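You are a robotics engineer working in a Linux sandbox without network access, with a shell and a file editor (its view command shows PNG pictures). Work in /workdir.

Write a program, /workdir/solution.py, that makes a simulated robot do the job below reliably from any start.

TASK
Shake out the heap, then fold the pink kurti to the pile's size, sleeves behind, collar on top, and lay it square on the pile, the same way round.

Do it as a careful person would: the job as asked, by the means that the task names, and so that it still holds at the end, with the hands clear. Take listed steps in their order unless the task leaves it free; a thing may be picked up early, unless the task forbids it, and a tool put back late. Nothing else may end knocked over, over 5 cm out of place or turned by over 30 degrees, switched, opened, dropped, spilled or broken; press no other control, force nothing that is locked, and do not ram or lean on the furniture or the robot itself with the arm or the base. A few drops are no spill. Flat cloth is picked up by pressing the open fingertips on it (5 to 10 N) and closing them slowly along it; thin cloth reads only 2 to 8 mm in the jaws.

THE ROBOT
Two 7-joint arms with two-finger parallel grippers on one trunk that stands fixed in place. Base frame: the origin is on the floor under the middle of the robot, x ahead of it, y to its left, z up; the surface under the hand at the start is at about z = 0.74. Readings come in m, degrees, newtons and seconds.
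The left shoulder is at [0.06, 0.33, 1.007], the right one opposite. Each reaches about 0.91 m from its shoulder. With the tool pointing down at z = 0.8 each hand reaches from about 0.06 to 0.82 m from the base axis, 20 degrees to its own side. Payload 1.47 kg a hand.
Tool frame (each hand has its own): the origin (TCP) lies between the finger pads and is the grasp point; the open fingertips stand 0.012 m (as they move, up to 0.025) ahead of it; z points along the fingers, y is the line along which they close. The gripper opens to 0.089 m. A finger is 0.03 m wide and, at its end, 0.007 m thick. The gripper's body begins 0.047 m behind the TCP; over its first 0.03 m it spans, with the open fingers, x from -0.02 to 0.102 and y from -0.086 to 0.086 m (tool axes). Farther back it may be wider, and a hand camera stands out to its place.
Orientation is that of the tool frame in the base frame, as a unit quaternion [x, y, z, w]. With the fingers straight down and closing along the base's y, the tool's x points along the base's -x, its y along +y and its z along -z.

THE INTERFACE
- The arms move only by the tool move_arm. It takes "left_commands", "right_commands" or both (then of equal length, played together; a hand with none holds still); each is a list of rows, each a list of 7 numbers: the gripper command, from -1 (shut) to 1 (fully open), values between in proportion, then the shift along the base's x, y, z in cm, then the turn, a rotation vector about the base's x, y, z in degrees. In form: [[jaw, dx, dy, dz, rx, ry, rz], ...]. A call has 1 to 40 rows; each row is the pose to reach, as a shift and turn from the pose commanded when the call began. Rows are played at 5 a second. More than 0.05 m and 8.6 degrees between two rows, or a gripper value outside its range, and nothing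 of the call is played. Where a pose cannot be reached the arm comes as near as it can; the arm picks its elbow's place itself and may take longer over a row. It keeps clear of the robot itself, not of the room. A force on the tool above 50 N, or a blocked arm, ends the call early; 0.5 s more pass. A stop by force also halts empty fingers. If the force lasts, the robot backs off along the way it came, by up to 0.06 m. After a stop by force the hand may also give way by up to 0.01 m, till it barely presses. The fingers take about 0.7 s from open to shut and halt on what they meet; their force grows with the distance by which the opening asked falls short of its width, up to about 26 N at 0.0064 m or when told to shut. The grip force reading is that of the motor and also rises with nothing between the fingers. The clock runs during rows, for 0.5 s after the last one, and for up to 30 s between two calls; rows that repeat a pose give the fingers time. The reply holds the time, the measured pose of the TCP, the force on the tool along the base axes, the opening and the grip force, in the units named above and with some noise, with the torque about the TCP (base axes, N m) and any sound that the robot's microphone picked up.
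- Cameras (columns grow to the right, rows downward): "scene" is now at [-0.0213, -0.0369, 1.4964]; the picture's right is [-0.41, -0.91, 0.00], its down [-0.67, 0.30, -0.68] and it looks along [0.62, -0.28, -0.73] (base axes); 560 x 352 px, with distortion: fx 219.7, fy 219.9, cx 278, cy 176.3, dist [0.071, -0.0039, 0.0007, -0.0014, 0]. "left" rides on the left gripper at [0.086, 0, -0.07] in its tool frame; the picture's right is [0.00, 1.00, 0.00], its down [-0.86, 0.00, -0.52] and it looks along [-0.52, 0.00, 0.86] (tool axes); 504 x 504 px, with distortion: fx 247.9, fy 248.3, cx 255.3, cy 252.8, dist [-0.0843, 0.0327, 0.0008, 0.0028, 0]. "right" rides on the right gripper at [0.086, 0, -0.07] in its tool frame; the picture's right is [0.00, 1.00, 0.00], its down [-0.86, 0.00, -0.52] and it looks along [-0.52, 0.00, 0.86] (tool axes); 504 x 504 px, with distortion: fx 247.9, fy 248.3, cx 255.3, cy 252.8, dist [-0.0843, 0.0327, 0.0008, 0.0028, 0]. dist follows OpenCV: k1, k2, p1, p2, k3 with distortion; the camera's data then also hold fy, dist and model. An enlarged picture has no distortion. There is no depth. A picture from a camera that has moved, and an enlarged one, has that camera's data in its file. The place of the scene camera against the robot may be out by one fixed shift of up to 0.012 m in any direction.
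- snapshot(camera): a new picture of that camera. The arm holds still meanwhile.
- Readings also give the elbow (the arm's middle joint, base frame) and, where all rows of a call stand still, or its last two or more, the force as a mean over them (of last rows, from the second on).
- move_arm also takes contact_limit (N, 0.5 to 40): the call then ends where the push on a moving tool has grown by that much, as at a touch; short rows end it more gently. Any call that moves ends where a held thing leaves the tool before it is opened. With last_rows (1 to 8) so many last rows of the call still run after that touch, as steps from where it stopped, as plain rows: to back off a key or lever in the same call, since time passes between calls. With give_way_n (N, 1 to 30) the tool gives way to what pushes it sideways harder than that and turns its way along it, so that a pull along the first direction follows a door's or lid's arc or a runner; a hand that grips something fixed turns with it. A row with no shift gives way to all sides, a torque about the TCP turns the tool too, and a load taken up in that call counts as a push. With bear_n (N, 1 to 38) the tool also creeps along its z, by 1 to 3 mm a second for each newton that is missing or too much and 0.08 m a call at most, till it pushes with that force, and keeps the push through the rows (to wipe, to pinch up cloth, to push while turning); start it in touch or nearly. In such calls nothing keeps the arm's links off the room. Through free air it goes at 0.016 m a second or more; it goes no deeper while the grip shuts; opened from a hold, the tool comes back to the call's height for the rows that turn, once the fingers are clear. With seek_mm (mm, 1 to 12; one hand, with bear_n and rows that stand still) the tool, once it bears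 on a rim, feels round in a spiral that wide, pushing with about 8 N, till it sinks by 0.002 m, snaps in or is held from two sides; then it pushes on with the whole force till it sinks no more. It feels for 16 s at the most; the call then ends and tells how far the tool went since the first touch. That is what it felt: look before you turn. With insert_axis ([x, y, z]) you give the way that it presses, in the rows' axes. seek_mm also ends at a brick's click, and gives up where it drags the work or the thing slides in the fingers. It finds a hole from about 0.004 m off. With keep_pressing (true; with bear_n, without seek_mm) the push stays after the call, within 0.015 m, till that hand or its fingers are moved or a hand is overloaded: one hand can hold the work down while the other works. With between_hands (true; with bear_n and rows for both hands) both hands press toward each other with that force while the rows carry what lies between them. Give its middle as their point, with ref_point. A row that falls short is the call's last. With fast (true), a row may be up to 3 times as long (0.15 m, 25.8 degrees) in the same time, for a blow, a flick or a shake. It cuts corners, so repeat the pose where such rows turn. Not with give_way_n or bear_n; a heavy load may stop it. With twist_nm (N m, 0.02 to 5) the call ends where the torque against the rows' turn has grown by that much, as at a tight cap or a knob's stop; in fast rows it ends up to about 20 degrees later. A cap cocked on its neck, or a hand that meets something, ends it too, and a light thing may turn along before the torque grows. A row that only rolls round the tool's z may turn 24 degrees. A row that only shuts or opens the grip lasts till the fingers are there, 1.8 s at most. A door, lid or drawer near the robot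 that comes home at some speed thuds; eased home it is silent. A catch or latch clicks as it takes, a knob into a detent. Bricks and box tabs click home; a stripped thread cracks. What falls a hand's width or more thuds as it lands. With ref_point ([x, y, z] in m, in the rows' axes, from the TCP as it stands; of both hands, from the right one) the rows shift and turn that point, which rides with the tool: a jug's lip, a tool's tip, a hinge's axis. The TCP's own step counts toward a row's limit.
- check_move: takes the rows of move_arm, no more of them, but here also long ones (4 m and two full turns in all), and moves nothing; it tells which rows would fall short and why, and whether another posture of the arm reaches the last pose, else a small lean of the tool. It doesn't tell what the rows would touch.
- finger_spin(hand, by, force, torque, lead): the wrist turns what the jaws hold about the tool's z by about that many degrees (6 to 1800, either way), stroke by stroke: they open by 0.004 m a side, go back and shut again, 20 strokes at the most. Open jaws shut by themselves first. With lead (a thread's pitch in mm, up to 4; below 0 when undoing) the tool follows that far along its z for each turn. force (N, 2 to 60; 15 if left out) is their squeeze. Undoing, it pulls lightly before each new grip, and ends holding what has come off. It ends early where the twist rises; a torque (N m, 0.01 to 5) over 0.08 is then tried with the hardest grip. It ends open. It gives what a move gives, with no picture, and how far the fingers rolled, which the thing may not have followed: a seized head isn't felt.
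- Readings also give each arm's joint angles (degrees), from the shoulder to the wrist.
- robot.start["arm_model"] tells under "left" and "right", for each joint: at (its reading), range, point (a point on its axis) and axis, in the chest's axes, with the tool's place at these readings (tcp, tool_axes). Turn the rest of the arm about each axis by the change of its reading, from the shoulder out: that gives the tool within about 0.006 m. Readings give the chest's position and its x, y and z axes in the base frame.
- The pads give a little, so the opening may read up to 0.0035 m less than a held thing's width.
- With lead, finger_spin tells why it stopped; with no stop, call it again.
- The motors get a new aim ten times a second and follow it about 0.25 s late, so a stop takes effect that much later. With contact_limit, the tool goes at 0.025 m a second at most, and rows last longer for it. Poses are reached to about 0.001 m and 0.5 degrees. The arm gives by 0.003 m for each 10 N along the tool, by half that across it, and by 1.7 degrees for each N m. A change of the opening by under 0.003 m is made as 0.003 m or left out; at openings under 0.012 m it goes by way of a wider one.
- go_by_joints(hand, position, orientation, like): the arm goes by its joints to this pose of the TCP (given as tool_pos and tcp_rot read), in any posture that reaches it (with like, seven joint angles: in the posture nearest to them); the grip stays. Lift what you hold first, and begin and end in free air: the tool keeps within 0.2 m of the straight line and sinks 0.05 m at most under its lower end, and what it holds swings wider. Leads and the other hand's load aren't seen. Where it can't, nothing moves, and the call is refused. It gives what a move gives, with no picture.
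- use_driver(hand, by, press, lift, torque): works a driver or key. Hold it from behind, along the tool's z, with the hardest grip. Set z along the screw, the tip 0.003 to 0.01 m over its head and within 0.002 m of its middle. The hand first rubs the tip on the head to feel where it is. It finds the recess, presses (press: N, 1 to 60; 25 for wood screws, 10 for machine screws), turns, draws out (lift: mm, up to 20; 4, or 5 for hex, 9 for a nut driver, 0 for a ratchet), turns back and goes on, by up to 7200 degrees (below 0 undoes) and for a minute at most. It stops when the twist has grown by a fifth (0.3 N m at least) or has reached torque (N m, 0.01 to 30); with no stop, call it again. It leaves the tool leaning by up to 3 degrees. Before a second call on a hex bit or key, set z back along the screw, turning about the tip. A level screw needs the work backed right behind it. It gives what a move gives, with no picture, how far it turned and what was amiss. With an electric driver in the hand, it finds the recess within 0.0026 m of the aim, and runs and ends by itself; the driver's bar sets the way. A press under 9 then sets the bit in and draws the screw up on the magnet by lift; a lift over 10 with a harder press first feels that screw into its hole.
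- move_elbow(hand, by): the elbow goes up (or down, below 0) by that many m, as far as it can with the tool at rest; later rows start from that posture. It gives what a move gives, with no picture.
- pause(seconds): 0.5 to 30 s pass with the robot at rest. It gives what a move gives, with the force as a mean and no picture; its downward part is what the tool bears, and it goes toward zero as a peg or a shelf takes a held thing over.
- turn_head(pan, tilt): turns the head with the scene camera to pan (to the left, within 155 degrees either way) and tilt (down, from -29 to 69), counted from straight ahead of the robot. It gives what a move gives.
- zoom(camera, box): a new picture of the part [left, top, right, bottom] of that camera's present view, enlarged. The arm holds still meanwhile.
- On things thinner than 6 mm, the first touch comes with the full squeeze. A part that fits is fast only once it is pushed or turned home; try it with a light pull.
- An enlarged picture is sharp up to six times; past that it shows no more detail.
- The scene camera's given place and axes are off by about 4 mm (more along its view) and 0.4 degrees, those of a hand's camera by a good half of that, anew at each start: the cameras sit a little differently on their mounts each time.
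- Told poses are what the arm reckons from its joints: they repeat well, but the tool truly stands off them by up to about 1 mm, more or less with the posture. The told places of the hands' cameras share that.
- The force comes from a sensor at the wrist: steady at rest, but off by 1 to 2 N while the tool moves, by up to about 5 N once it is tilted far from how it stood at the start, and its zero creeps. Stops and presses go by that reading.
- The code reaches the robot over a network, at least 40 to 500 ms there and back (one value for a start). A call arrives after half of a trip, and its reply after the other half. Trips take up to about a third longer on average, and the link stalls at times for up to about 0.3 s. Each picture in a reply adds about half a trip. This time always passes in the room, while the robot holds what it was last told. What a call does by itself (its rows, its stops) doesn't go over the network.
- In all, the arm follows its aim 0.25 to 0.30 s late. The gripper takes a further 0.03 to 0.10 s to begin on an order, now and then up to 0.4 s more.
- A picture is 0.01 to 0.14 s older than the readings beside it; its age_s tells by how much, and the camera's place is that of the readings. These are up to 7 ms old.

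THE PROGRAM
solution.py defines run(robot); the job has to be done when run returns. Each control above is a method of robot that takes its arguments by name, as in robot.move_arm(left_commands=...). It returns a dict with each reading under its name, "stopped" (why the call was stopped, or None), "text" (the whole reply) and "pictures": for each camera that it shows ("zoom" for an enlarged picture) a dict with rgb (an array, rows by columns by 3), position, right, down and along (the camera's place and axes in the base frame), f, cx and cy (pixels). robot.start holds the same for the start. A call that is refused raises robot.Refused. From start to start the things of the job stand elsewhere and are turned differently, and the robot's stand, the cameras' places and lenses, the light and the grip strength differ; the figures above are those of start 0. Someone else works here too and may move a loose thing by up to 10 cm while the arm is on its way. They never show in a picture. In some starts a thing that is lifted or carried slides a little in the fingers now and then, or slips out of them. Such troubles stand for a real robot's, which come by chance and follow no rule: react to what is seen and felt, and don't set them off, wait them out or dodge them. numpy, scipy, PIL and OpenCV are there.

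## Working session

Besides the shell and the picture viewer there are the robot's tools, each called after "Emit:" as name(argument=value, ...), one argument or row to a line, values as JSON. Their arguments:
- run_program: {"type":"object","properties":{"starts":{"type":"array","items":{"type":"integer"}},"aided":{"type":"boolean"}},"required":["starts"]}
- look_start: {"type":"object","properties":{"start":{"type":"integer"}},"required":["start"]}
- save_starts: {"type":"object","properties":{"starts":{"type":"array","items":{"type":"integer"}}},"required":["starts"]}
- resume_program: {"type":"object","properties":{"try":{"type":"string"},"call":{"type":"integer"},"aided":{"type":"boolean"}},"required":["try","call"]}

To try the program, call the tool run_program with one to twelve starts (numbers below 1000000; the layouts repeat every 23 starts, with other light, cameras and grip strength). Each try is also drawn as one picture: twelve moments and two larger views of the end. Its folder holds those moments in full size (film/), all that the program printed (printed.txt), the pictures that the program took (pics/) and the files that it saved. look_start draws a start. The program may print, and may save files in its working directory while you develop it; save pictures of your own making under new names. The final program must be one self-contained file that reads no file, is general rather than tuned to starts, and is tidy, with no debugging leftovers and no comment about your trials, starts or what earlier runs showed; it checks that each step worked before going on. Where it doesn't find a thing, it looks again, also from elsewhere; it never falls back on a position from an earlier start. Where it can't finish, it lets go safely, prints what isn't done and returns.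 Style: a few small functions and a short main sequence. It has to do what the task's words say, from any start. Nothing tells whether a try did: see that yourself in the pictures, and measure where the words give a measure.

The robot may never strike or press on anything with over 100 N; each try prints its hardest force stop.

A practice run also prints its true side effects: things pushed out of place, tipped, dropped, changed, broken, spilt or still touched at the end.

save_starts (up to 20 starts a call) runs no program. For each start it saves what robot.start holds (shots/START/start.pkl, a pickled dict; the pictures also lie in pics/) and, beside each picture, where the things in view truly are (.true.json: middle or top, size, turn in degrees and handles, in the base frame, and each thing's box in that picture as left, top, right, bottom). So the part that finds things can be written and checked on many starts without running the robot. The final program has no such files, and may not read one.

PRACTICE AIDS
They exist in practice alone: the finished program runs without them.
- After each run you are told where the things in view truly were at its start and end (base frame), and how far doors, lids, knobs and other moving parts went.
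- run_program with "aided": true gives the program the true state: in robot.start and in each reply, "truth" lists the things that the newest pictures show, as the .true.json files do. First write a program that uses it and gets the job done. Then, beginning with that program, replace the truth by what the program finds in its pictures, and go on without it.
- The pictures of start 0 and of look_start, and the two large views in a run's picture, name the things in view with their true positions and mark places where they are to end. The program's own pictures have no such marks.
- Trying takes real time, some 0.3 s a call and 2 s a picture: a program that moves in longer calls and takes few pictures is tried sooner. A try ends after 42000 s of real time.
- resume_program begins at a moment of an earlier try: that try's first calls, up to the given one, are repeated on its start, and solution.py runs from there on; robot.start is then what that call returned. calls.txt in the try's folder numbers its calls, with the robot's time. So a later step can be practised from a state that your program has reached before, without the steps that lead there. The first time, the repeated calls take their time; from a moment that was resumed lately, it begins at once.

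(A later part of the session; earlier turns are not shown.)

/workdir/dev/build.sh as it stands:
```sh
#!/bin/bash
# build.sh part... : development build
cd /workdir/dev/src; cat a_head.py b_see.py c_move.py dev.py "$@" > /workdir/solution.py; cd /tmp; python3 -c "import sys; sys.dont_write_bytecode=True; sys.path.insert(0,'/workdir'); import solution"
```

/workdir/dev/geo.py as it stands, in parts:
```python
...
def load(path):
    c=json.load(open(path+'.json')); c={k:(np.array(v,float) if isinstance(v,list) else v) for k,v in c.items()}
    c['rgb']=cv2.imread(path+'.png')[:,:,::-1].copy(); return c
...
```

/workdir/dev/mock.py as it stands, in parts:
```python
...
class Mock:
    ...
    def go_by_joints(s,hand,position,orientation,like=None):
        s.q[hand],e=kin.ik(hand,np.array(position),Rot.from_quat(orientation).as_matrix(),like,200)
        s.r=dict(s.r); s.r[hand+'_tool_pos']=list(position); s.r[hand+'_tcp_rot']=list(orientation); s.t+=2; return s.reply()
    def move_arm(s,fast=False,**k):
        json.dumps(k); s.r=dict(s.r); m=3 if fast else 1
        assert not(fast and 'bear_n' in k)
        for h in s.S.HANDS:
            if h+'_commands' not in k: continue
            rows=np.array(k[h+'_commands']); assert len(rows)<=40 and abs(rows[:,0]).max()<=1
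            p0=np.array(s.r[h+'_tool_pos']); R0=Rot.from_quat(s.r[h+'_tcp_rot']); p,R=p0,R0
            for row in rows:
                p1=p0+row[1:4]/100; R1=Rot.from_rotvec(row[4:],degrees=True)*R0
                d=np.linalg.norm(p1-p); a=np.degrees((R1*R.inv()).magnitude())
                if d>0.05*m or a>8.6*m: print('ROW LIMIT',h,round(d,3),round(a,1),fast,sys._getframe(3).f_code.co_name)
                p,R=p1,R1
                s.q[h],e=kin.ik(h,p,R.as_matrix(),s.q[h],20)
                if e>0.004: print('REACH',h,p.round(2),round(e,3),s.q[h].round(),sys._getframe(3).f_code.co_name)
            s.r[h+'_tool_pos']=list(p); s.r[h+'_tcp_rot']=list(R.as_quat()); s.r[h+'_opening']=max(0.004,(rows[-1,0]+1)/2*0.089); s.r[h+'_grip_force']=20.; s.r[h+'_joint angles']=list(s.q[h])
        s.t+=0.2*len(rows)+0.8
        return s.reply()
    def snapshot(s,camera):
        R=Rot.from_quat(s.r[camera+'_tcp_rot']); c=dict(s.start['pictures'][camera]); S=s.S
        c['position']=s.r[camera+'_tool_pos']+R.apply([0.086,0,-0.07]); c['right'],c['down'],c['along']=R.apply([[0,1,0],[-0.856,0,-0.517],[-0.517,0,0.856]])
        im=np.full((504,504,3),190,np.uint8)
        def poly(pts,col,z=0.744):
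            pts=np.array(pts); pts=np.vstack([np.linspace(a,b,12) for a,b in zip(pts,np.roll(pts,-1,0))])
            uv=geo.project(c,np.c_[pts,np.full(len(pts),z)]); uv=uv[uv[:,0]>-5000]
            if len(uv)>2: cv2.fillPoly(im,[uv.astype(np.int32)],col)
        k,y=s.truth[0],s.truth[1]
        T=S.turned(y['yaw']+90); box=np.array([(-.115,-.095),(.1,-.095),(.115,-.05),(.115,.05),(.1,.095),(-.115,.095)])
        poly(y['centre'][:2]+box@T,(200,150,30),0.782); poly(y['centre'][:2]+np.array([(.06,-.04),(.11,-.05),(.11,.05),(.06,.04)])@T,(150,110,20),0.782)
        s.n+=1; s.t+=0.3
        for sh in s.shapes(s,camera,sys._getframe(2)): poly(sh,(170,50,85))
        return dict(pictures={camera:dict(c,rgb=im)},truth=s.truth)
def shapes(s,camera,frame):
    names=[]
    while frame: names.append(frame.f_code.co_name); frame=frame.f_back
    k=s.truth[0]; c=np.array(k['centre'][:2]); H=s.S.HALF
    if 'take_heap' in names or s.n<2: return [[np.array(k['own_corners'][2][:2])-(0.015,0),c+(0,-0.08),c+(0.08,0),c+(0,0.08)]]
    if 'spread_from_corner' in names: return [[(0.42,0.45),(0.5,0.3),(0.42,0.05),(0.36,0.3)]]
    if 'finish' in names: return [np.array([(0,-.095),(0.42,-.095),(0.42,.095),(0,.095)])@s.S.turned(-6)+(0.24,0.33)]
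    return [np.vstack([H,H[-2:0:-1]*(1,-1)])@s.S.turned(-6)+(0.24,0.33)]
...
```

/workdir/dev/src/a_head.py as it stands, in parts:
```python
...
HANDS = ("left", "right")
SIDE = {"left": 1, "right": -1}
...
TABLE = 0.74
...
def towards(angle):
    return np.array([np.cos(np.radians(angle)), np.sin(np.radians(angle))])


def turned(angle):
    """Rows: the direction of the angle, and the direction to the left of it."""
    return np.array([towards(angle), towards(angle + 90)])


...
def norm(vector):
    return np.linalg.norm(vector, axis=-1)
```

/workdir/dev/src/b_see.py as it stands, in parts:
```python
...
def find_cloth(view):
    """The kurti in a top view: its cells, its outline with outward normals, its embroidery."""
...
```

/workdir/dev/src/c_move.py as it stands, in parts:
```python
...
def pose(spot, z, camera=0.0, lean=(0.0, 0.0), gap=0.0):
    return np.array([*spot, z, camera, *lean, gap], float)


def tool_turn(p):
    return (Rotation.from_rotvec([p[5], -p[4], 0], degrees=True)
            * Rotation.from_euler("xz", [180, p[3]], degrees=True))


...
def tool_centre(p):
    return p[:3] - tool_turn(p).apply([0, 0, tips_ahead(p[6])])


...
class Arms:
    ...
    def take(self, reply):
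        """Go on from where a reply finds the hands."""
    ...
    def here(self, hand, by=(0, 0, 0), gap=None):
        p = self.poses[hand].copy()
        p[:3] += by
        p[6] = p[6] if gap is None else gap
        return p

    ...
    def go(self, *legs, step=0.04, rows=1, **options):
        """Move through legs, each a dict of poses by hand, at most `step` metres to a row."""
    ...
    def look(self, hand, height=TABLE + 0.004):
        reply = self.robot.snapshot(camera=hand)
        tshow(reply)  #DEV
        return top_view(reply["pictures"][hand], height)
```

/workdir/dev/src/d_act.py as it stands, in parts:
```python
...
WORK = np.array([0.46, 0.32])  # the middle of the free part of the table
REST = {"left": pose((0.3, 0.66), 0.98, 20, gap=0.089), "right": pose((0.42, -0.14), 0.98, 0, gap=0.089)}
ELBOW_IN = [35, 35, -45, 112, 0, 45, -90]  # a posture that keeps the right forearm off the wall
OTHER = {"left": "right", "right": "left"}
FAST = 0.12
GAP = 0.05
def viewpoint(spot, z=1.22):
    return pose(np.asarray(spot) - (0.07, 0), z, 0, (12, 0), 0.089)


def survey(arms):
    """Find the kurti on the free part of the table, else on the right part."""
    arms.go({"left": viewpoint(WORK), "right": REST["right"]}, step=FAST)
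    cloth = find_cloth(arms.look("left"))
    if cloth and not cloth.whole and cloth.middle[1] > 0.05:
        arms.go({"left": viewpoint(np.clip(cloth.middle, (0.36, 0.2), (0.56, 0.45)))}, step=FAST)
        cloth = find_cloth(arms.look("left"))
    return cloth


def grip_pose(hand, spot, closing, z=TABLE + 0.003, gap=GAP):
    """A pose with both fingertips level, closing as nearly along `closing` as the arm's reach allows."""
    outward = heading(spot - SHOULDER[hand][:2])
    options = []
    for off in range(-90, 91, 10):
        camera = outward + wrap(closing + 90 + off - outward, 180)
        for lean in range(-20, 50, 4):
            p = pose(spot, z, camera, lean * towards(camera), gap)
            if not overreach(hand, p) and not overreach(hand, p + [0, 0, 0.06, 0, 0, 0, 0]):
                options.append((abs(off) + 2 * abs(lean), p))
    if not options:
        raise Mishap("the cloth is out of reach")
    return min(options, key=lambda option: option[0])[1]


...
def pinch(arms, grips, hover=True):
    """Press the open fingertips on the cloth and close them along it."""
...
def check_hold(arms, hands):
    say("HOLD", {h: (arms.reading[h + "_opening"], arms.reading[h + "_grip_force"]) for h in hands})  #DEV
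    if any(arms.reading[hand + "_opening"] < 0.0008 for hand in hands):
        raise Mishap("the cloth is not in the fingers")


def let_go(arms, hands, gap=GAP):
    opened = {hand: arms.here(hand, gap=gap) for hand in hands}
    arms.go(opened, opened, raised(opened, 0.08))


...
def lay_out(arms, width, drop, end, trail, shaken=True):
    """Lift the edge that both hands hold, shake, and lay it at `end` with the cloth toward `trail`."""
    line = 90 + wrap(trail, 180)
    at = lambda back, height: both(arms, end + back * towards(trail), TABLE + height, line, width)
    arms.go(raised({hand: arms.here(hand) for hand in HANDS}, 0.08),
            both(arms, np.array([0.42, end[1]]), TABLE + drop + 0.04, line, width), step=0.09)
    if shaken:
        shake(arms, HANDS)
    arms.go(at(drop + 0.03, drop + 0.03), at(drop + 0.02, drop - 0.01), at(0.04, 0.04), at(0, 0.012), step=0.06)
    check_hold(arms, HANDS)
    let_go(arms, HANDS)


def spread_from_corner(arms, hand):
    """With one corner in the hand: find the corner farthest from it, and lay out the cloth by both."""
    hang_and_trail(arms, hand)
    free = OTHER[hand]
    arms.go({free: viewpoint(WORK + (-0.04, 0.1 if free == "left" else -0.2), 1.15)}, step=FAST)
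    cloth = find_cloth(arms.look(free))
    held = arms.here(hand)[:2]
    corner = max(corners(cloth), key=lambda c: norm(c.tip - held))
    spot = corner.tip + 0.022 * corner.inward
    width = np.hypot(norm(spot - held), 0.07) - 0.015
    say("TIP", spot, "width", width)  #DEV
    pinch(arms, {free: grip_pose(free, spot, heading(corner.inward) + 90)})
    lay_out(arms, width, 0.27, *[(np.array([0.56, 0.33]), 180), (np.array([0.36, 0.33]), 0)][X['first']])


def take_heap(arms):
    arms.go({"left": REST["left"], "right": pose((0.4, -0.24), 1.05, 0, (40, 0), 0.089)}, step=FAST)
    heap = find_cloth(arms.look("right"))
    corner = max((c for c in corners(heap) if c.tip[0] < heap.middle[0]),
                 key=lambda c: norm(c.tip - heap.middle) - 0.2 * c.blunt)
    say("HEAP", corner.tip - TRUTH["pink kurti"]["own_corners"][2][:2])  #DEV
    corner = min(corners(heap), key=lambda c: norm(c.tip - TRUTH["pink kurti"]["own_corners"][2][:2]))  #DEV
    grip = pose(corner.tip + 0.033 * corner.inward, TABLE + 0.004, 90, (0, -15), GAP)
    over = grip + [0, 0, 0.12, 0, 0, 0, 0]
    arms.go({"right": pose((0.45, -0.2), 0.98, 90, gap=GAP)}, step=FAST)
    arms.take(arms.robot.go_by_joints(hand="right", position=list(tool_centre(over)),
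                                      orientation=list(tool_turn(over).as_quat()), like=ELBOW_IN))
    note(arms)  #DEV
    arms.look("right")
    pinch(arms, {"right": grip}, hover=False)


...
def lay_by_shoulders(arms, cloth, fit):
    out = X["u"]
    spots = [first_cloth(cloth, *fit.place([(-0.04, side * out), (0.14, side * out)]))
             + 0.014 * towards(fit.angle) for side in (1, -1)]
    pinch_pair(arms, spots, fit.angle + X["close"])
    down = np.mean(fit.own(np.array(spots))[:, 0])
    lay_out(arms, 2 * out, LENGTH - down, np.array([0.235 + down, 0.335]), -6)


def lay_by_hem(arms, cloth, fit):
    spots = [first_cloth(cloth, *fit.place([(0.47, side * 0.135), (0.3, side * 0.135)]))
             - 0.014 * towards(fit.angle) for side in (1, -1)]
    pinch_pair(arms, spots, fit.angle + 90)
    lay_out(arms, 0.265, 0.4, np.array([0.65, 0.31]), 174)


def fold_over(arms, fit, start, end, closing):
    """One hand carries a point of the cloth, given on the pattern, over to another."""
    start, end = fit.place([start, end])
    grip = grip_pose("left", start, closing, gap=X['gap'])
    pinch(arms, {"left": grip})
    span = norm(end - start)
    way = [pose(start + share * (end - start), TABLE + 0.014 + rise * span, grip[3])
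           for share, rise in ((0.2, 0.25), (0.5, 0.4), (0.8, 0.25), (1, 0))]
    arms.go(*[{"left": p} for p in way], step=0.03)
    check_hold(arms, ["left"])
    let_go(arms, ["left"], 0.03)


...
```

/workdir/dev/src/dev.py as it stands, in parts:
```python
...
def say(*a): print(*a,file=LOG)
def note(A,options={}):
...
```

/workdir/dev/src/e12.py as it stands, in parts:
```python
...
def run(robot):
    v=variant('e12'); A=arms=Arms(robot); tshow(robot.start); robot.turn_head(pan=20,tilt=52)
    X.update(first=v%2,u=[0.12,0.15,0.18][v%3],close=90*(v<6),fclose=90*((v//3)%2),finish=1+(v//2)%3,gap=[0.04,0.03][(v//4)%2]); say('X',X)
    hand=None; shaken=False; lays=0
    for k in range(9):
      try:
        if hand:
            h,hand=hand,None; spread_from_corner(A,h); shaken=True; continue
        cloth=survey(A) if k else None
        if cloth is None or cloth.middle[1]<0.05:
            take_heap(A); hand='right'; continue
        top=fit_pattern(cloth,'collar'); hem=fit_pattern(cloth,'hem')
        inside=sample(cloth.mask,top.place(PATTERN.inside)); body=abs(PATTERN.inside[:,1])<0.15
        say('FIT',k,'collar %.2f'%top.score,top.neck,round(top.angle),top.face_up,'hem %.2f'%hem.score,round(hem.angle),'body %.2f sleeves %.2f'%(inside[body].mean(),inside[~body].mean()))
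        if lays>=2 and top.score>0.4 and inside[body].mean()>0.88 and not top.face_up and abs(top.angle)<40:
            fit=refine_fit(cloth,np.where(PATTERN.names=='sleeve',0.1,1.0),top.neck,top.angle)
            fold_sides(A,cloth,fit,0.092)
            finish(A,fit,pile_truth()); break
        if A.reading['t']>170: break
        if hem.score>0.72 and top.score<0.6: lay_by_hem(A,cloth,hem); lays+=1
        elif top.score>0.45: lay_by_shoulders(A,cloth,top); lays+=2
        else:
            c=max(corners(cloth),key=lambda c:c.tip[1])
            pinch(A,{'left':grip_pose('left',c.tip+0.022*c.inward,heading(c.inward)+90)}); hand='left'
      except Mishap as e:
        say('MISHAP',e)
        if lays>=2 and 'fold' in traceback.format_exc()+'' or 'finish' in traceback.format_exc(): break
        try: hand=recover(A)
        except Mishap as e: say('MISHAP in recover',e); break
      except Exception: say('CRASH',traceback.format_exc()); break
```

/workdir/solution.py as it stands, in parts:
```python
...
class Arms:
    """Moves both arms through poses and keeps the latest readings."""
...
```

```bash
cd /workdir; python3 - <<'E'
s=open('dev/src/d_act.py').read()
s=s.replace('"right": pose((0.42, -0.14), 0.98, 0, gap=0.089)}','"right": pose((0.45, -0.02), 1.0, 0, gap=0.089)}')
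s=s.replace('OTHER = {','ELBOW_UP = [22, -3, 18, 115, 2, 68, 37]\nOTHER = {')
a=s.index('def survey'); b=s.index('def grip_pose')
s=s[:a]+'''def go_by_joints(arms, p, like):
    arms.take(arms.robot.go_by_joints(hand="right", position=list(tool_centre(p)),
                                      orientation=list(tool_turn(p).as_quat()), like=like))
    note(arms)  #DEV


def survey(arms, spot=WORK):
    """Find the kurti on the free part of the table, else on the right part."""
    arms.go({"left": viewpoint(spot), "right": REST["right"]}, step=FAST)
    if arms.reading["right_joint angles"][2] < 0:
        go_by_joints(arms, REST["right"], ELBOW_UP)
    cloth = find_cloth(arms.look("left"))
    if cloth and not cloth.whole and cloth.middle[1] > 0.05:
        arms.go({"left": viewpoint(np.clip(cloth.middle, (0.36, 0.2), (0.56, 0.45)))}, step=FAST)
        cloth = find_cloth(arms.look("left"))
    return cloth


'''+s[b:]
a=s.index('    arms.take(arms.robot.go_by_joints(hand="right", position=list(tool_centre(over))'); b=s.index('    arms.look("right")\n    pinch')
s=s[:a]+'    go_by_joints(arms, over, ELBOW_IN)\n'+s[b:]
s=s.replace('''    arms.go(at(drop + 0.03, drop + 0.03), at(drop + 0.02, drop - 0.01), at(0.04, 0.04), at(0, 0.012), step=0.06)
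''','''    above = at(drop + 0.03, drop + 0.05)
    arms.go(*[above] * 5, at(drop + 0.03, drop - 0.01), at(0.06, 0.03), at(0, 0.012), step=0.06)
''').replace("TABLE + drop + 0.04, line","TABLE + drop + 0.05, line")
s=s.replace("*[(np.array([0.56, 0.33]), 180), (np.array([0.36, 0.33]), 0)][X['first']]","np.array([0.56, 0.33]), 180")
s=s.replace('fit.angle + X["close"]','fit.angle + 90')
s=s[:s.index('def fold_over')]+'''def fold_over(arms, grips, ends, height=0.014):
    """Pinch the cloth and carry it over in an arc."""
    pinch(arms, grips)
    way = [{hand: pose(p[:2] + share * (ends[hand] - p[:2]), TABLE + height + rise * norm(ends[hand] - p[:2]), p[3])
            for hand, p in grips.items()} for share, rise in ((0.15, 0.25), (0.5, 0.42), (0.85, 0.25), (1, 0))]
    arms.go(*way, step=0.03)
    check_hold(arms, grips)
    let_go(arms, grips, 0.03)


def side_spot(cloth, fit, side, part):
    cells = fit.own(cloth.cells)
    if part == "hem":
        return cells[np.argmax(cells @ (1, side))] - (0.018, side * 0.016)
    band = cells[(cells[:, 0] < 0.24) if part == "sleeve" else abs(cells[:, 0] - 0.25) < 0.015]
    return band[side * band[:, 1] > np.max(side * band[:, 1]) - 0.03].mean(0)


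def fold_sides(arms, cloth, fit, half):
    flat = cloth
    for side in (-1, 1):
        order = {"A": ["hem", "sleeve"], "B": ["sleeve", "hem"], "C": ["mid", "hem", "sleeve"], "D": ["hem", "sleeve"]}[X["order"]]
        goal = {part: fit.place(side_spot(flat, fit, side, part) * (1, -1) + (0, 2 * side * half)) for part in order}
        grip = lambda hand, part: grip_pose(hand, fit.place(side_spot(cloth, fit, side, part)), fit.angle + X["fclose"], gap=0.04)
        if X["order"] == "D" and side == -1:
            fold_over(arms, {"left": grip("left", "sleeve"), "right": grip("right", "hem")}, {"left": goal["sleeve"], "right": goal["hem"]})
            cloth = survey(arms)
            continue
        for part in order:
            fold_over(arms, {"left": grip("left", part)}, {"left": goal[part]})
            cloth = survey(arms)
    return cloth


def across(middle, line, z, hands, gap=0.0, lean=0):
    """Poses for two hands side by side, or for the left hand alone."""
    camera, width, apart = {90: (90, 0.13, 2), 0: (0, 0.14, 9), 45: (45, 0.135, 6)}[X["cams"]]
    if hands == 1:
        return {"left": pose(middle, z, line - 90 - camera, lean * towards(line - 90), gap)}
    return {hand: pose(middle + SIDE[hand] * width / 2 * towards(line), z, line - 90 + camera * SIDE[hand],
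                       lean * towards(line - 90) - SIDE[hand] * apart * towards(line), gap) for hand in HANDS}


def come_together(arms, grips):
    arms.go({hand: p + [0, 0.07 * SIDE[hand], 0.16, 0, 0, 0, 0] for hand, p in grips.items()}, step=FAST)


def part_hands(arms, hands):
    arms.go({hand: arms.here(hand, (0, 0.07 * SIDE[hand], 0.08)) for hand in hands}, step=FAST)


def pile_truth():
    t = TRUTH["folded yellow kurti"]
    return SimpleNamespace(middle=np.array(t["centre"][:2]), angle=t["yaw"] + 90, top=0.782, length=0.229, width=0.189)


def strip(cloth, fit, name):  #DEV
    cells = fit.own(cloth.cells)  #DEV
    say(name, np.percentile(cells[:, 0], [0, 100]), [(1000 * np.percentile(cells[abs(cells[:, 0] - d) < 0.01, 1], [0, 100])).round().astype(int).tolist() for d in (0.05, 0.12, 0.2, 0.28, 0.34, 0.39) if (abs(cells[:, 0] - d) < 0.01).any()])  #DEV


def finish(arms, cloth, fit, pile):
    strip(cloth, fit, "STRIP")  #DEV
    cells = fit.own(cloth.cells)
    top, bottom = np.percentile(cells[:, 0], [0.3, 98])
    line = fit.angle + 90
    grips = across(fit.place([bottom - 0.014, 0]), line, TABLE + 0.005, X["hem_hands"], 0.04)
    come_together(arms, grips)
    span = 2 * (bottom - 0.014 - top - 0.225)
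    fold_over(arms, grips, {hand: p[:2] - span * towards(fit.angle) for hand, p in grips.items()}, 0.022)
    part_hands(arms, grips)
    cloth = survey(arms)
    strip(cloth, fit, "PACK")  #DEV
    cells = fit.own(cloth.cells)
    ends = np.percentile(cells[:, 0], [0.3, 98])
    middle = np.percentile(cells[cells[:, 0] > ends[1] - 0.06, 1], [3, 97]).mean()
    hands, half = X["carry_hands"], pile.length / 2
    on_pile = lambda along, up, lean=0: across(pile.middle + along * towards(pile.angle), pile.angle + 90, pile.top + up, hands, 0, lean)
    on_table = lambda down, up, gap=0: across(fit.place([down, middle]), line, TABLE + up, hands, gap)
    grips = on_table(ends[1] - 0.014, 0.009, GAP)
    come_together(arms, grips)
    pinch(arms, grips)
    arms.go(on_table(ends[1] - 0.03, 0.08), on_table(ends[0] + 0.03, 0.24), on_table(ends[0] + 0.05, 0.31), on_pile(half + 0.02, 0.26), step=0.045)
    arms.robot.snapshot(camera="scene")  #DEV
    arms.go(*[on_pile(half + 0.02, 0.26)] * 3, on_pile(half + 0.02, 0.2), on_pile(-half + 0.06, 0.045, X["lean"]), on_pile(-half + 0.014, 0.014, X["lean"]), step=0.03)
    check_hold(arms, grips)
    let_go(arms, grips, GAP)
    part_hands(arms, grips)
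    arms.go({"left": viewpoint(pile.middle + (0, 0.06), 1.05), "right": pose((0.45, -0.28), 1.05, 0, gap=0.089)}, step=FAST)
    arms.look("left")
'''
open('dev/src/d_act.py','w').write(s)
s=open('dev/src/e12.py').read().replace("'e12'","'e14'")
a=s.index("    X.update"); b=s.index("    hand=None")
s=s[:a]+"    X.update(u=0.165,order='ABCD'[v%4],fclose=[0,90,90][v//4],hem_hands=[2,2,1][v%3],carry_hands=[2,1,2][v%3],cams=[90,0,45,90,0,90,0,45,90,90,0,0][v],lean=15*(v%2),sh=v<8); say('X',X)\n"+s[b:]
s=s.replace("if lays>=2 and top.score>0.4","if lays>=1+X['sh'] and top.score>0.4")
s=s.replace("""            fold_sides(A,cloth,fit,0.092)
            finish(A,fit,pile_truth()); break""","""            lays=9; cloth=fold_sides(A,cloth,fit,0.095)
            finish(A,cloth,fit,pile_truth()); break""")
s=s.replace("if lays>=2 and 'fold' in traceback.format_exc()+'' or 'finish' in traceback.format_exc(): break","if lays==9: break")
s=s.replace("if hem.score>0.72 and top.score<0.6:","if hem.score>0.72 and (top.score<0.45 or top.face_up and top.score<0.6):")
open('dev/src/e14.py','w').write(s)
s=open('dev/mock.py').read()
s=s.replace("if 'finish' in names: return [np.array([(0,-.095),(0.42,-.095),(0.42,.095),(0,.095)])@s.S.turned(-6)+(0.24,0.33)]","if 'finish' in names: return [np.array([(0,-.095),(0.225,-.095),(0.225,.095),(0,.095)])@s.S.turned(-6)+(0.24,0.33)]")
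s=s.replace("s.r=dict(s.r); s.r[hand+'_tool_pos']=list(position);","s.r=dict(s.r); s.r[hand+'_joint angles']=list(s.q[hand]); s.r[hand+'_tool_pos']=list(position);")
s=s.replace("                if e>0.004:","""                if h=='right':
                    pts=kin.fk(h,s.q[h],True)[2]
                    if min(pts[3][1],pts[5][1])<-0.35: print('WALL',p.round(2),pts[3].round(2),pts[5].round(2),s.q[h].round(),sys._getframe(3).f_code.co_name)
                if e>0.004:""")
s=s.replace("    def snapshot(s,camera):\n","    def snapshot(s,camera):\n        if camera=='scene': return {}\n")
open('dev/mock.py','w').write(s)
E
dev/build.sh d_act.py e14.py; python3 dev/mock.py 0 1 2 3 4 7 8 2>&1 | awk '{k=$1 $2 $NF; if (k!=last || $1=="variant") print; last=k}' | tail -50
```

```text
WALL [ 0.35 -0.15  0.85] [ 0.04 -0.35  1.3 ] [ 0.28 -0.2   1.1 ] [ 37. -15.  -6. 154.   1.  40. 112.] finish
WALL [ 0.3  -0.16  0.82] [ 0.03 -0.36  1.3 ] [ 0.24 -0.21  1.06] [ 38. -19.  -4. 164.   1.  34. 115.] let_go
WALL [ 0.3  -0.23  0.98] [-0.08 -0.43  1.25] [ 0.23 -0.27  1.22] [ 32. -45.  -9. 152.  -4.  72. 108.] part_hands
WALL [ 0.33 -0.24  1.  ] [-0.05 -0.43  1.26] [ 0.26 -0.28  1.24] [ 36. -40. -15. 146.  -8.  73.  92.] finish
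variant 0 t 141
WALL [ 0.42 -0.22  1.03] [-0.04 -0.35  1.29] [ 0.29 -0.24  1.24] [ 15. -31.   5. 140.  -3.  55. -33.] take_heap
variant 1 t 140
WALL [ 0.42 -0.22  1.03] [-0.04 -0.35  1.29] [ 0.29 -0.24  1.24] [ 15. -31.   4. 140.  -4.  55. -33.] take_heap
WALL [ 0.3  -0.16  0.85] [-0.02 -0.35  1.29] [ 0.23 -0.21  1.09] [ 22. -26.  12. 164.  16.  39.  64.] let_go
WALL [ 0.3  -0.23  0.98] [-0.11 -0.37  1.25] [ 0.23 -0.28  1.22] [ 15. -46.   1. 153.   7.  71.  58.] part_hands
WALL [ 0.35 -0.25  1.01] [-0.06 -0.37  1.28] [ 0.28 -0.28  1.25] [ 17. -36.  -4. 142.   2.  73.  43.] finish
variant 2 t 161
WALL [ 0.42 -0.22  1.03] [-0.04 -0.35  1.29] [ 0.29 -0.24  1.24] [ 14. -31.   5. 140.  -3.  55. -34.] take_heap
WALL [ 0.4  -0.17  0.9 ] [ 0.01 -0.35  1.3 ] [ 0.29 -0.22  1.13] [ 26. -20.  -0. 151.  -5.  39. 123.] finish
WALL [ 0.29 -0.17  0.82] [-0.03 -0.37  1.29] [ 0.18 -0.22  1.05] [ 29. -28.  12. 175.  -8.  23. 140.] let_go
WALL [ 0.29 -0.24  0.98] [-0.14 -0.44  1.2 ] [ 0.17 -0.28  1.2 ] [ 29. -61.  -2. 162.  -8.  67. 124.] part_hands
WALL [ 0.32 -0.25  1.  ] [-0.1  -0.45  1.23] [ 0.21 -0.28  1.23] [ 33. -52. -10. 155. -13.  67. 105.] finish
variant 3 t 132
WALL [ 0.42 -0.22  1.03] [-0.04 -0.35  1.29] [ 0.29 -0.24  1.24] [ 15. -31.   4. 140.  -4.  55. -33.] take_heap
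variant 4 t 139
variant 7 t 128
variant 8 t 141
```

```bash
cd /workdir; python3 - <<'E'
s=open('dev/src/d_act.py').read()
s=s.replace("arms.go({hand: arms.here(hand, (0, 0.07 * SIDE[hand], 0.08)) for hand in hands}, step=FAST)","arms.go({hand: arms.here(hand, {'left': (0.04, 0.12, 0.08), 'right': (0.08, 0, 0.08)}[hand]) for hand in hands}, step=FAST)")
s=s.replace('pose((0.45, -0.28), 1.05, 0, gap=0.089)}, step=FAST)\n    arms.look("left")','pose((0.6, -0.24), 1.0, 0, gap=0.089)}, step=FAST)\n    arms.look("left")')
open('dev/src/d_act.py','w').write(s)
E
dev/build.sh d_act.py e14.py
cat > dev/wall.py <<'E'
import sys; sys.path.insert(0,'/workdir/dev')
from mock import *
import io,contextlib
os.makedirs('/tmp/mock',exist_ok=True); os.chdir('/tmp/mock'); sys.dont_write_bytecode=True
sp=importlib.util.spec_from_file_location('sol','/workdir/solution.py'); S=importlib.util.module_from_spec(sp); sp.loader.exec_module(S)
piles=[(json.load(open(f'/workdir/shots/{i}/pics/000_scene.true.json'))['things'][1]) for i in range(23)]
print([(i,*np.round(t['centre'][:2],2).tolist(),t['yaw']+90) for i,t in enumerate(piles)])
orig=kin.ik
for like in ([22,-3,18,115,2,68,37],[0,-3,40,115,2,68,37],[-20,-3,60,115,2,68,37]):
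  for cams,lean in ((90,0),(0,0),(90,15)):
    res=[]
    for i in (1,4,10,11,6,19):
        m=Mock(S,i,shapes); A=S.Arms(m); S.X.update(cams=cams); t=piles[i]; mid=np.array(t['centre'][:2]); ang=t['yaw']+90
        rec=[]
        def ik(h,P,T,q0,iters=60):
            q,e=orig(h,P,T,q0,iters); pts=kin.fk(h,q,True)[2]; rec.append((h,min(pts[3][1],pts[5][1]),e,abs(q[6]),q[3])); return q,e
        with contextlib.redirect_stdout(io.StringIO()):
            A.go({'left':S.viewpoint(S.WORK),'right':S.REST['right']},step=0.12); S.go_by_joints(A,S.REST['right'],like); kin.ik=ik
            T=lambda x,z:S.across(np.array([x,0.32]),84,z,2); P=lambda a,u,l=0:S.across(mid+a*S.towards(ang),ang+90,0.782+u,2,0,l)
            A.go(T(0.64,0.8),T(0.26,0.78),T(0.45,0.76),T(0.28,1.05),P(0.13,0.26),P(-0.1,0.014,lean),P(-0.1,0.09,lean),step=0.12); S.part_hands(A,S.HANDS)
        kin.ik=orig
        res.append('%d: y%.3f e%.0f q7 %.0f q4 %.0f'%(i,min(r[1] for r in rec if r[0]=='right'),1000*max(r[2] for r in rec),max(r[3] for r in rec),max(r[4] for r in rec)))
    print(like[:3],cams,lean,' | '.join(res))
E
python3 dev/wall.py; python3 -c "
import pickle; M=pickle.load(open('/workdir/shots/0/start.pkl','rb'))['arm_model']; print(M['right']['range'])"
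```

```text
[(0, 0.39, -0.08, 9.0), (1, 0.38, -0.14, 10.0), (2, 0.4, -0.09, 1.0), (3, 0.4, -0.11, -3.0), (4, 0.4, -0.15, 31.0), (5, 0.44, -0.08, 26.0), (6, 0.46, -0.1, -1.0), (7, 0.42, -0.1, 29.0), (8, 0.45, -0.1, 28.0), (9, 0.39, -0.1, -1.0), (10, 0.43, -0.09, -19.0), (11, 0.4, -0.14, -10.0), (12, 0.42, -0.14, 13.0), (13, 0.44, -0.09, 8.0), (14, 0.43, -0.12, -13.0), (15, 0.44, -0.1, 10.0), (16, 0.41, -0.06, -24.0), (17, 0.39, -0.12, -18.0), (18, 0.45, -0.1, -10.0), (19, 0.36, -0.11, -1.0), (20, 0.34, -0.08, -5.0), (21, 0.43, -0.09, -14.0), (22, 0.4, -0.14, -13.0)]
[22, -3, 18] 90 0 1: y-0.426 e3 q7 175 q4 174 | 4: y-0.388 e39 q7 175 q4 174 | 10: y-0.383 e0 q7 169 q4 174 | 11: y-0.427 e0 q7 169 q4 174 | 6: y-0.367 e0 q7 169 q4 174 | 19: y-0.442 e0 q7 169 q4 174
[22, -3, 18] 0 0 1: y-0.379 e0 q7 84 q4 175 | 4: y-0.346 e0 q7 113 q4 175 | 10: y-0.370 e0 q7 84 q4 175 | 11: y-0.394 e0 q7 84 q4 175 | 6: y-0.347 e0 q7 84 q4 175 | 19: y-0.409 e0 q7 84 q4 175
[22, -3, 18] 90 15 1: y-0.455 e90 q7 175 q4 175 | 4: y-0.408 e104 q7 175 q4 175 | 10: y-0.391 e1 q7 175 q4 174 | 11: y-0.454 e0 q7 171 q4 175 | 6: y-0.389 e0 q7 171 q4 174 | 19: y-0.479 e25 q7 175 q4 174
[0, -3, 40] 90 0 1: y-0.385 e3 q7 175 q4 174 | 4: y-0.353 e39 q7 175 q4 174 | 10: y-0.358 e2 q7 175 q4 174 | 11: y-0.390 e2 q7 175 q4 174 | 6: y-0.343 e2 q7 175 q4 174 | 19: y-0.405 e2 q7 175 q4 174
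[0, -3, 40] 0 0 1: y-0.318 e0 q7 95 q4 175 | 4: y-0.320 e0 q7 113 q4 175 | 10: y-0.318 e0 q7 95 q4 175 | 11: y-0.322 e0 q7 95 q4 175 | 6: y-0.323 e0 q7 95 q4 175 | 19: y-0.336 e0 q7 95 q4 175
[0, -3, 40] 90 15 1: y-0.415 e90 q7 175 q4 175 | 4: y-0.367 e104 q7 175 q4 175 | 10: y-0.368 e2 q7 175 q4 174 | 11: y-0.418 e2 q7 175 q4 175 | 6: y-0.361 e2 q7 175 q4 174 | 19: y-0.446 e25 q7 175 q4 175
[-20, -3, 60] 90 0 1: y-0.383 e5 q7 175 q4 174 | 4: y-0.350 e39 q7 175 q4 174 | 10: y-0.356 e5 q7 175 q4 174 | 11: y-0.387 e5 q7 175 q4 174 | 6: y-0.341 e5 q7 175 q4 174 | 19: y-0.403 e5 q7 175 q4 174
[-20, -3, 60] 0 0 1: y-0.317 e0 q7 102 q4 175 | 4: y-0.350 e0 q7 113 q4 175 | 10: y-0.312 e0 q7 102 q4 175 | 11: y-0.307 e0 q7 102 q4 175 | 6: y-0.339 e0 q7 102 q4 175 | 19: y-0.305 e0 q7 102 q4 175
[-20, -3, 60] 90 15 1: y-0.412 e90 q7 175 q4 175 | 4: y-0.364 e104 q7 175 q4 175 | 10: y-0.367 e5 q7 175 q4 174 | 11: y-0.416 e5 q7 175 q4 175 | 6: y-0.360 e5 q7 175 q4 174 | 19: y-0.444 e25 q7 175 q4 175
[[-175.0, 175.0], [-116.0, 118.0], [-175.0, 175.0], [-3.0, 181.0], [-175.0, 175.0], [-95.0, 178.0], [-175.0, 175.0]]
```

```bash
cd /workdir; sed -i 's/^ELBOW_UP = .*/ELBOW_UP = [0, -3, 40, 115, 2, 68, 37]/; s/"right_joint angles"\]\[2\] < 0:/"right_joint angles"][2] < 15:/' dev/src/d_act.py; dev/build.sh d_act.py e14.py; python3 dev/mock.py 2 6 2>&1 | awk '{k=$1 $2 $NF; if (k!=last || $1=="variant") print; last=k}' | tail
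```

```text
WALL [ 0.42 -0.22  1.03] [-0.04 -0.35  1.29] [ 0.29 -0.24  1.24] [ 15. -31.   4. 140.  -4.  55. -33.] take_heap
variant 2 t 161
WALL [ 0.41 -0.22  1.04] [-0.09 -0.35  1.26] [ 0.25 -0.25  1.23] [ 11. -40.   8. 148.  -3.  49. -16.] take_heap
variant 6 t 162
```

Emit:
run_program(
  starts=[2,6,13,15,18,21,14,10,25,29,36,38],
  aided=true,
)

```text
start 2: the program ran to its end; ended at 223 s after 89 calls; force stops 0; side effects: none; picture: runs/014_start2/film.png
truly, at the start (base frame, m): pink kurti middle [0.681, -0.305, 0.772], its own corners (two of the hem, then the upper outer ends) [[0.673, -0.226, 0.741], [0.685, -0.298, 0.741], [0.585, -0.358, 0.741], [0.756, -0.246, 0.741]], the middle of its top edge [0.662, -0.389, 0.745], 21% lying open; folded yellow kurti middle [0.401, -0.092, 0.771], turned -89.0 degrees; folded green kurti middle [0.412, -0.088, 0.75], turned -92.0 degrees
truly, at the end (base frame, m): pink kurti middle [0.368, -0.087, 0.795], its own corners (two of the hem, then the upper outer ends) [[0.437, -0.002, 0.801], [0.473, -0.147, 0.787], [0.388, -0.072, 0.797], [0.403, -0.122, 0.787]], the middle of its top edge [0.475, -0.067, 0.786], 27% lying open; folded yellow kurti middle [0.404, -0.092, 0.771], turned -90.0 degrees; folded green kurti middle [0.414, -0.089, 0.75], turned -92.0 degrees

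start 6: the program ran to its end; ended at 288 s after 112 calls; force stops 0; side effects: child kurti is still touched; picture: runs/014_start6/film.png
truly, at the start (base frame, m): pink kurti middle [0.667, -0.291, 0.772], its own corners (two of the hem, then the upper outer ends) [[0.641, -0.216, 0.741], [0.668, -0.284, 0.741], [0.586, -0.366, 0.741], [0.726, -0.217, 0.741]], the middle of its top edge [0.668, -0.378, 0.745], 21% lying open; folded yellow kurti middle [0.463, -0.099, 0.771], turned -91.0 degrees; folded green kurti middle [0.473, -0.097, 0.75], turned -94.0 degrees
truly, at the end (base frame, m): pink kurti middle [0.449, 0.343, 0.749], its own corners (two of the hem, then the upper outer ends) [[0.657, 0.326, 0.753], [0.645, 0.289, 0.756], [0.342, 0.404, 0.758], [0.34, 0.342, 0.771]], the middle of its top edge [0.252, 0.368, 0.742], 48% lying open; reel holder middle [0.78, 0.59, 0.763], turned -90.0 degrees; pearl thread middle [0.658, 0.663, 0.745]; folded green kurti middle [0.473, -0.097, 0.75], turned -94.0 degrees; folded yellow kurti middle [0.463, -0.099, 0.771], turned -91.0 degrees; teal end bead middle [0.585, 0.761, 0.749], turned 90.0 degrees

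start 13: the program ran to its end; ended at 224 s after 83 calls; force stops 0; side effects: none; picture: runs/014_start13/film.png
truly, at the start (base frame, m): pink kurti middle [0.607, -0.357, 0.772], its own corners (two of the hem, then the upper outer ends) [[0.605, -0.278, 0.741], [0.611, -0.351, 0.741], [0.507, -0.404, 0.741], [0.686, -0.305, 0.741]], the middle of its top edge [0.582, -0.441, 0.745], 21% lying open; folded yellow kurti middle [0.444, -0.09, 0.771], turned -82.0 degrees; folded green kurti middle [0.455, -0.079, 0.75], turned -85.0 degrees
truly, at the end (base frame, m): pink kurti middle [0.42, -0.092, 0.801], its own corners (two of the hem, then the upper outer ends) [[0.48, -0.025, 0.786], [0.486, -0.155, 0.794], [0.48, -0.105, 0.804], [0.458, -0.065, 0.795]], the middle of its top edge [0.549, -0.082, 0.782], 23% lying open; folded yellow kurti middle [0.435, -0.091, 0.771], turned -82.0 degrees; folded green kurti middle [0.447, -0.081, 0.75], turned -85.0 degrees

start 15: the program ran to its end; ended at 246 s after 105 calls; force stops 0; side effects: child kurti is still touched; picture: runs/014_start15/film.png
truly, at the start (base frame, m): pink kurti middle [0.697, -0.318, 0.772], its own corners (two of the hem, then the upper outer ends) [[0.693, -0.238, 0.741], [0.701, -0.311, 0.741], [0.599, -0.367, 0.741], [0.774, -0.263, 0.741]], the middle of its top edge [0.675, -0.402, 0.745], 20% lying open; folded yellow kurti middle [0.438, -0.096, 0.771], turned -80.0 degrees; folded green kurti middle [0.449, -0.084, 0.75], turned -82.0 degrees
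truly, at the end (base frame, m): pink kurti middle [0.479, 0.068, 0.912], its own corners (two of the hem, then the upper outer ends) [[0.433, 0.125, 0.845], [0.395, 0.024, 0.852], [0.464, 0.034, 0.786], [0.485, 0.141, 0.803]], the middle of its top edge [0.493, 0.035, 0.823], 14% lying open; folded yellow kurti middle [0.438, -0.096, 0.771], turned -80.0 degrees; folded green kurti middle [0.449, -0.084, 0.75], turned -82.0 degrees

start 18: the program ran to its end; ended at 246 s after 89 calls; force stops 0; side effects: none; picture: runs/014_start18/film.png
truly, at the start (base frame, m): pink kurti middle [0.676, -0.282, 0.772], its own corners (two of the hem, then the upper outer ends) [[0.652, -0.207, 0.741], [0.678, -0.275, 0.741], [0.593, -0.355, 0.741], [0.737, -0.21, 0.741]], the middle of its top edge [0.675, -0.369, 0.745], 20% lying open; folded yellow kurti middle [0.446, -0.096, 0.771], turned -100.0 degrees; folded green kurti middle [0.456, -0.099, 0.75], turned -102.0 degrees
truly, at the end (base frame, m): pink kurti middle [0.416, -0.087, 0.8], its own corners (two of the hem, then the upper outer ends) [[0.489, -0.052, 0.783], [0.43, -0.196, 0.774], [0.456, -0.092, 0.804], [0.471, -0.152, 0.787]], the middle of its top edge [0.534, -0.087, 0.783], 24% lying open; folded yellow kurti middle [0.438, -0.095, 0.771], turned -99.0 degrees; folded green kurti middle [0.448, -0.098, 0.75], turned -102.0 degrees

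start 21: the program ran to its end; ended at 174 s after 74 calls; force stops 0; side effects: none; picture: runs/014_start21/film.png
truly, at the start (base frame, m): pink kurti middle [0.699, -0.352, 0.772], its own corners (two of the hem, then the upper outer ends) [[0.706, -0.273, 0.741], [0.703, -0.346, 0.741], [0.594, -0.386, 0.741], [0.783, -0.31, 0.741]], the middle of its top edge [0.664, -0.432, 0.745], 20% lying open; folded yellow kurti middle [0.433, -0.093, 0.771], turned -104.0 degrees; folded green kurti middle [0.442, -0.094, 0.75], turned -107.0 degrees
truly, at the end (base frame, m): pink kurti middle [0.45, 0.334, 0.748], its own corners (two of the hem, then the upper outer ends) [[0.572, 0.556, 0.742], [0.351, 0.374, 0.761], [0.566, 0.107, 0.741], [0.274, 0.432, 0.741]], the middle of its top edge [0.368, 0.194, 0.742], 58% lying open; folded yellow kurti middle [0.433, -0.093, 0.771], turned -104.0 degrees; folded green kurti middle [0.442, -0.094, 0.75], turned -107.0 degrees

start 14: the program ran to its end; ended at 89 s after 48 calls; force stops 0; side effects: none; picture: runs/014_start14/film.png
truly, at the start (base frame, m): pink kurti middle [0.672, -0.365, 0.772], its own corners (two of the hem, then the upper outer ends) [[0.659, -0.286, 0.741], [0.674, -0.358, 0.741], [0.579, -0.425, 0.741], [0.742, -0.302, 0.741]], the middle of its top edge [0.658, -0.451, 0.745], 21% lying open; folded yellow kurti middle [0.434, -0.116, 0.771], turned -103.0 degrees; folded green kurti middle [0.444, -0.116, 0.75], turned -106.0 degrees
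truly, at the end (base frame, m): pink kurti middle [0.537, 0.297, 0.747], its own corners (two of the hem, then the upper outer ends) [[0.638, 0.455, 0.747], [0.66, 0.172, 0.747], [0.515, 0.129, 0.741], [0.414, 0.511, 0.753]], the middle of its top edge [0.35, 0.265, 0.742], 71% lying open; folded yellow kurti middle [0.434, -0.116, 0.771], turned -103.0 degrees; folded green kurti middle [0.444, -0.116, 0.75], turned -106.0 degrees

start 10: the program ran to its end; ended at 163 s after 73 calls; force stops 0; side effects: child kurti is still touched; picture: runs/014_start10/film.png
truly, at the start (base frame, m): pink kurti middle [0.663, -0.378, 0.772], its own corners (two of the hem, then the upper outer ends) [[0.656, -0.299, 0.741], [0.667, -0.371, 0.741], [0.567, -0.431, 0.741], [0.738, -0.32, 0.741]], the middle of its top edge [0.644, -0.462, 0.745], 20% lying open; folded yellow kurti middle [0.433, -0.093, 0.771], turned -109.0 degrees; folded green kurti middle [0.442, -0.091, 0.75], turned -111.0 degrees
truly, at the end (base frame, m): pink kurti middle [0.463, 0.324, 0.751], its own corners (two of the hem, then the upper outer ends) [[0.662, 0.376, 0.749], [0.667, 0.262, 0.745], [0.373, 0.327, 0.749], [0.361, 0.332, 0.77]], the middle of its top edge [0.263, 0.342, 0.742], 39% lying open; reel holder middle [0.78, 0.59, 0.763], turned -90.0 degrees; pearl thread middle [0.658, 0.663, 0.745]; folded green kurti middle [0.442, -0.091, 0.75], turned -111.0 degrees; folded yellow kurti middle [0.433, -0.093, 0.771], turned -109.0 degrees; teal end bead middle [0.585, 0.761, 0.749], turned 90.0 degrees

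start 25: the program ran to its end; ended at 224 s after 74 calls; force stops 0; side effects: none; picture: runs/014_start25/film.png
truly, at the start (base frame, m): pink kurti middle [0.681, -0.305, 0.772], its own corners (two of the hem, then the upper outer ends) [[0.673, -0.226, 0.741], [0.685, -0.298, 0.741], [0.585, -0.358, 0.741], [0.756, -0.246, 0.741]], the middle of its top edge [0.662, -0.389, 0.745], 21% lying open; folded yellow kurti middle [0.401, -0.092, 0.771], turned -89.0 degrees; folded green kurti middle [0.412, -0.088, 0.75], turned -92.0 degrees
truly, at the end (base frame, m): pink kurti middle [0.47, 0.321, 0.752], its own corners (two of the hem, then the upper outer ends) [[0.552, 0.522, 0.76], [0.362, 0.403, 0.742], [0.571, 0.129, 0.768], [0.287, 0.315, 0.748]], the middle of its top edge [0.509, 0.169, 0.742], 45% lying open; folded yellow kurti middle [0.401, -0.092, 0.771], turned -89.0 degrees; folded green kurti middle [0.412, -0.088, 0.75], turned -92.0 degrees

start 29: the program ran to its end; ended at 157 s after 59 calls; force stops 0; side effects: none; picture: runs/014_start29/film.png
truly, at the start (base frame, m): pink kurti middle [0.667, -0.291, 0.772], its own corners (two of the hem, then the upper outer ends) [[0.641, -0.216, 0.741], [0.668, -0.284, 0.741], [0.586, -0.366, 0.741], [0.726, -0.217, 0.741]], the middle of its top edge [0.668, -0.378, 0.745], 21% lying open; folded yellow kurti middle [0.463, -0.099, 0.771], turned -91.0 degrees; folded green kurti middle [0.473, -0.097, 0.75], turned -94.0 degrees
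truly, at the end (base frame, m): pink kurti middle [0.402, 0.302, 0.747], its own corners (two of the hem, then the upper outer ends) [[0.641, 0.439, 0.744], [0.551, 0.133, 0.746], [0.309, 0.196, 0.747], [0.295, 0.509, 0.749]], the middle of its top edge [0.243, 0.26, 0.742], 75% lying open; folded yellow kurti middle [0.463, -0.099, 0.771], turned -91.0 degrees; folded green kurti middle [0.473, -0.097, 0.75], turned -94.0 degrees

start 36: the program ran to its end; ended at 205 s after 83 calls; force stops 0; side effects: child kurti is still touched; picture: runs/014_start36/film.png
truly, at the start (base frame, m): pink kurti middle [0.607, -0.357, 0.772], its own corners (two of the hem, then the upper outer ends) [[0.605, -0.278, 0.741], [0.611, -0.351, 0.741], [0.507, -0.404, 0.741], [0.686, -0.305, 0.741]], the middle of its top edge [0.582, -0.441, 0.745], 21% lying open; folded yellow kurti middle [0.444, -0.09, 0.771], turned -82.0 degrees; folded green kurti middle [0.455, -0.079, 0.75], turned -85.0 degrees
truly, at the end (base frame, m): pink kurti middle [0.439, 0.065, 0.992], its own corners (two of the hem, then the upper outer ends) [[0.392, 0.064, 0.888], [0.418, 0.045, 0.877], [0.429, 0.068, 1.032], [0.433, 0.036, 1.022]], the middle of its top edge [0.371, 0.062, 0.933], 12% lying open; folded yellow kurti middle [0.444, -0.09, 0.771], turned -82.0 degrees; folded green kurti middle [0.455, -0.079, 0.75], turned -85.0 degrees

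start 38: the program ran to its end; ended at 189 s after 75 calls; force stops 0; side effects: child kurti is still touched; picture: runs/014_start38/film.png
truly, at the start (base frame, m): pink kurti middle [0.697, -0.318, 0.772], its own corners (two of the hem, then the upper outer ends) [[0.693, -0.238, 0.741], [0.701, -0.311, 0.741], [0.599, -0.367, 0.741], [0.774, -0.263, 0.741]], the middle of its top edge [0.675, -0.402, 0.745], 20% lying open; folded yellow kurti middle [0.438, -0.096, 0.771], turned -80.0 degrees; folded green kurti middle [0.449, -0.084, 0.75], turned -82.0 degrees
truly, at the end (base frame, m): pink kurti middle [0.395, 0.335, 0.752], its own corners (two of the hem, then the upper outer ends) [[0.534, 0.291, 0.741], [0.31, 0.363, 0.779], [0.348, 0.366, 0.756], [0.334, 0.317, 0.758]], the middle of its top edge [0.249, 0.339, 0.742], 34% lying open; pearl thread middle [0.657, 0.663, 0.745]; reel holder middle [0.78, 0.59, 0.763], turned -90.0 degrees; teal end bead middle [0.585, 0.761, 0.749], turned 90.0 degrees; folded green kurti middle [0.449, -0.084, 0.75], turned -82.0 degrees; folded yellow kurti middle [0.438, -0.096, 0.771], turned -80.0 degrees
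```

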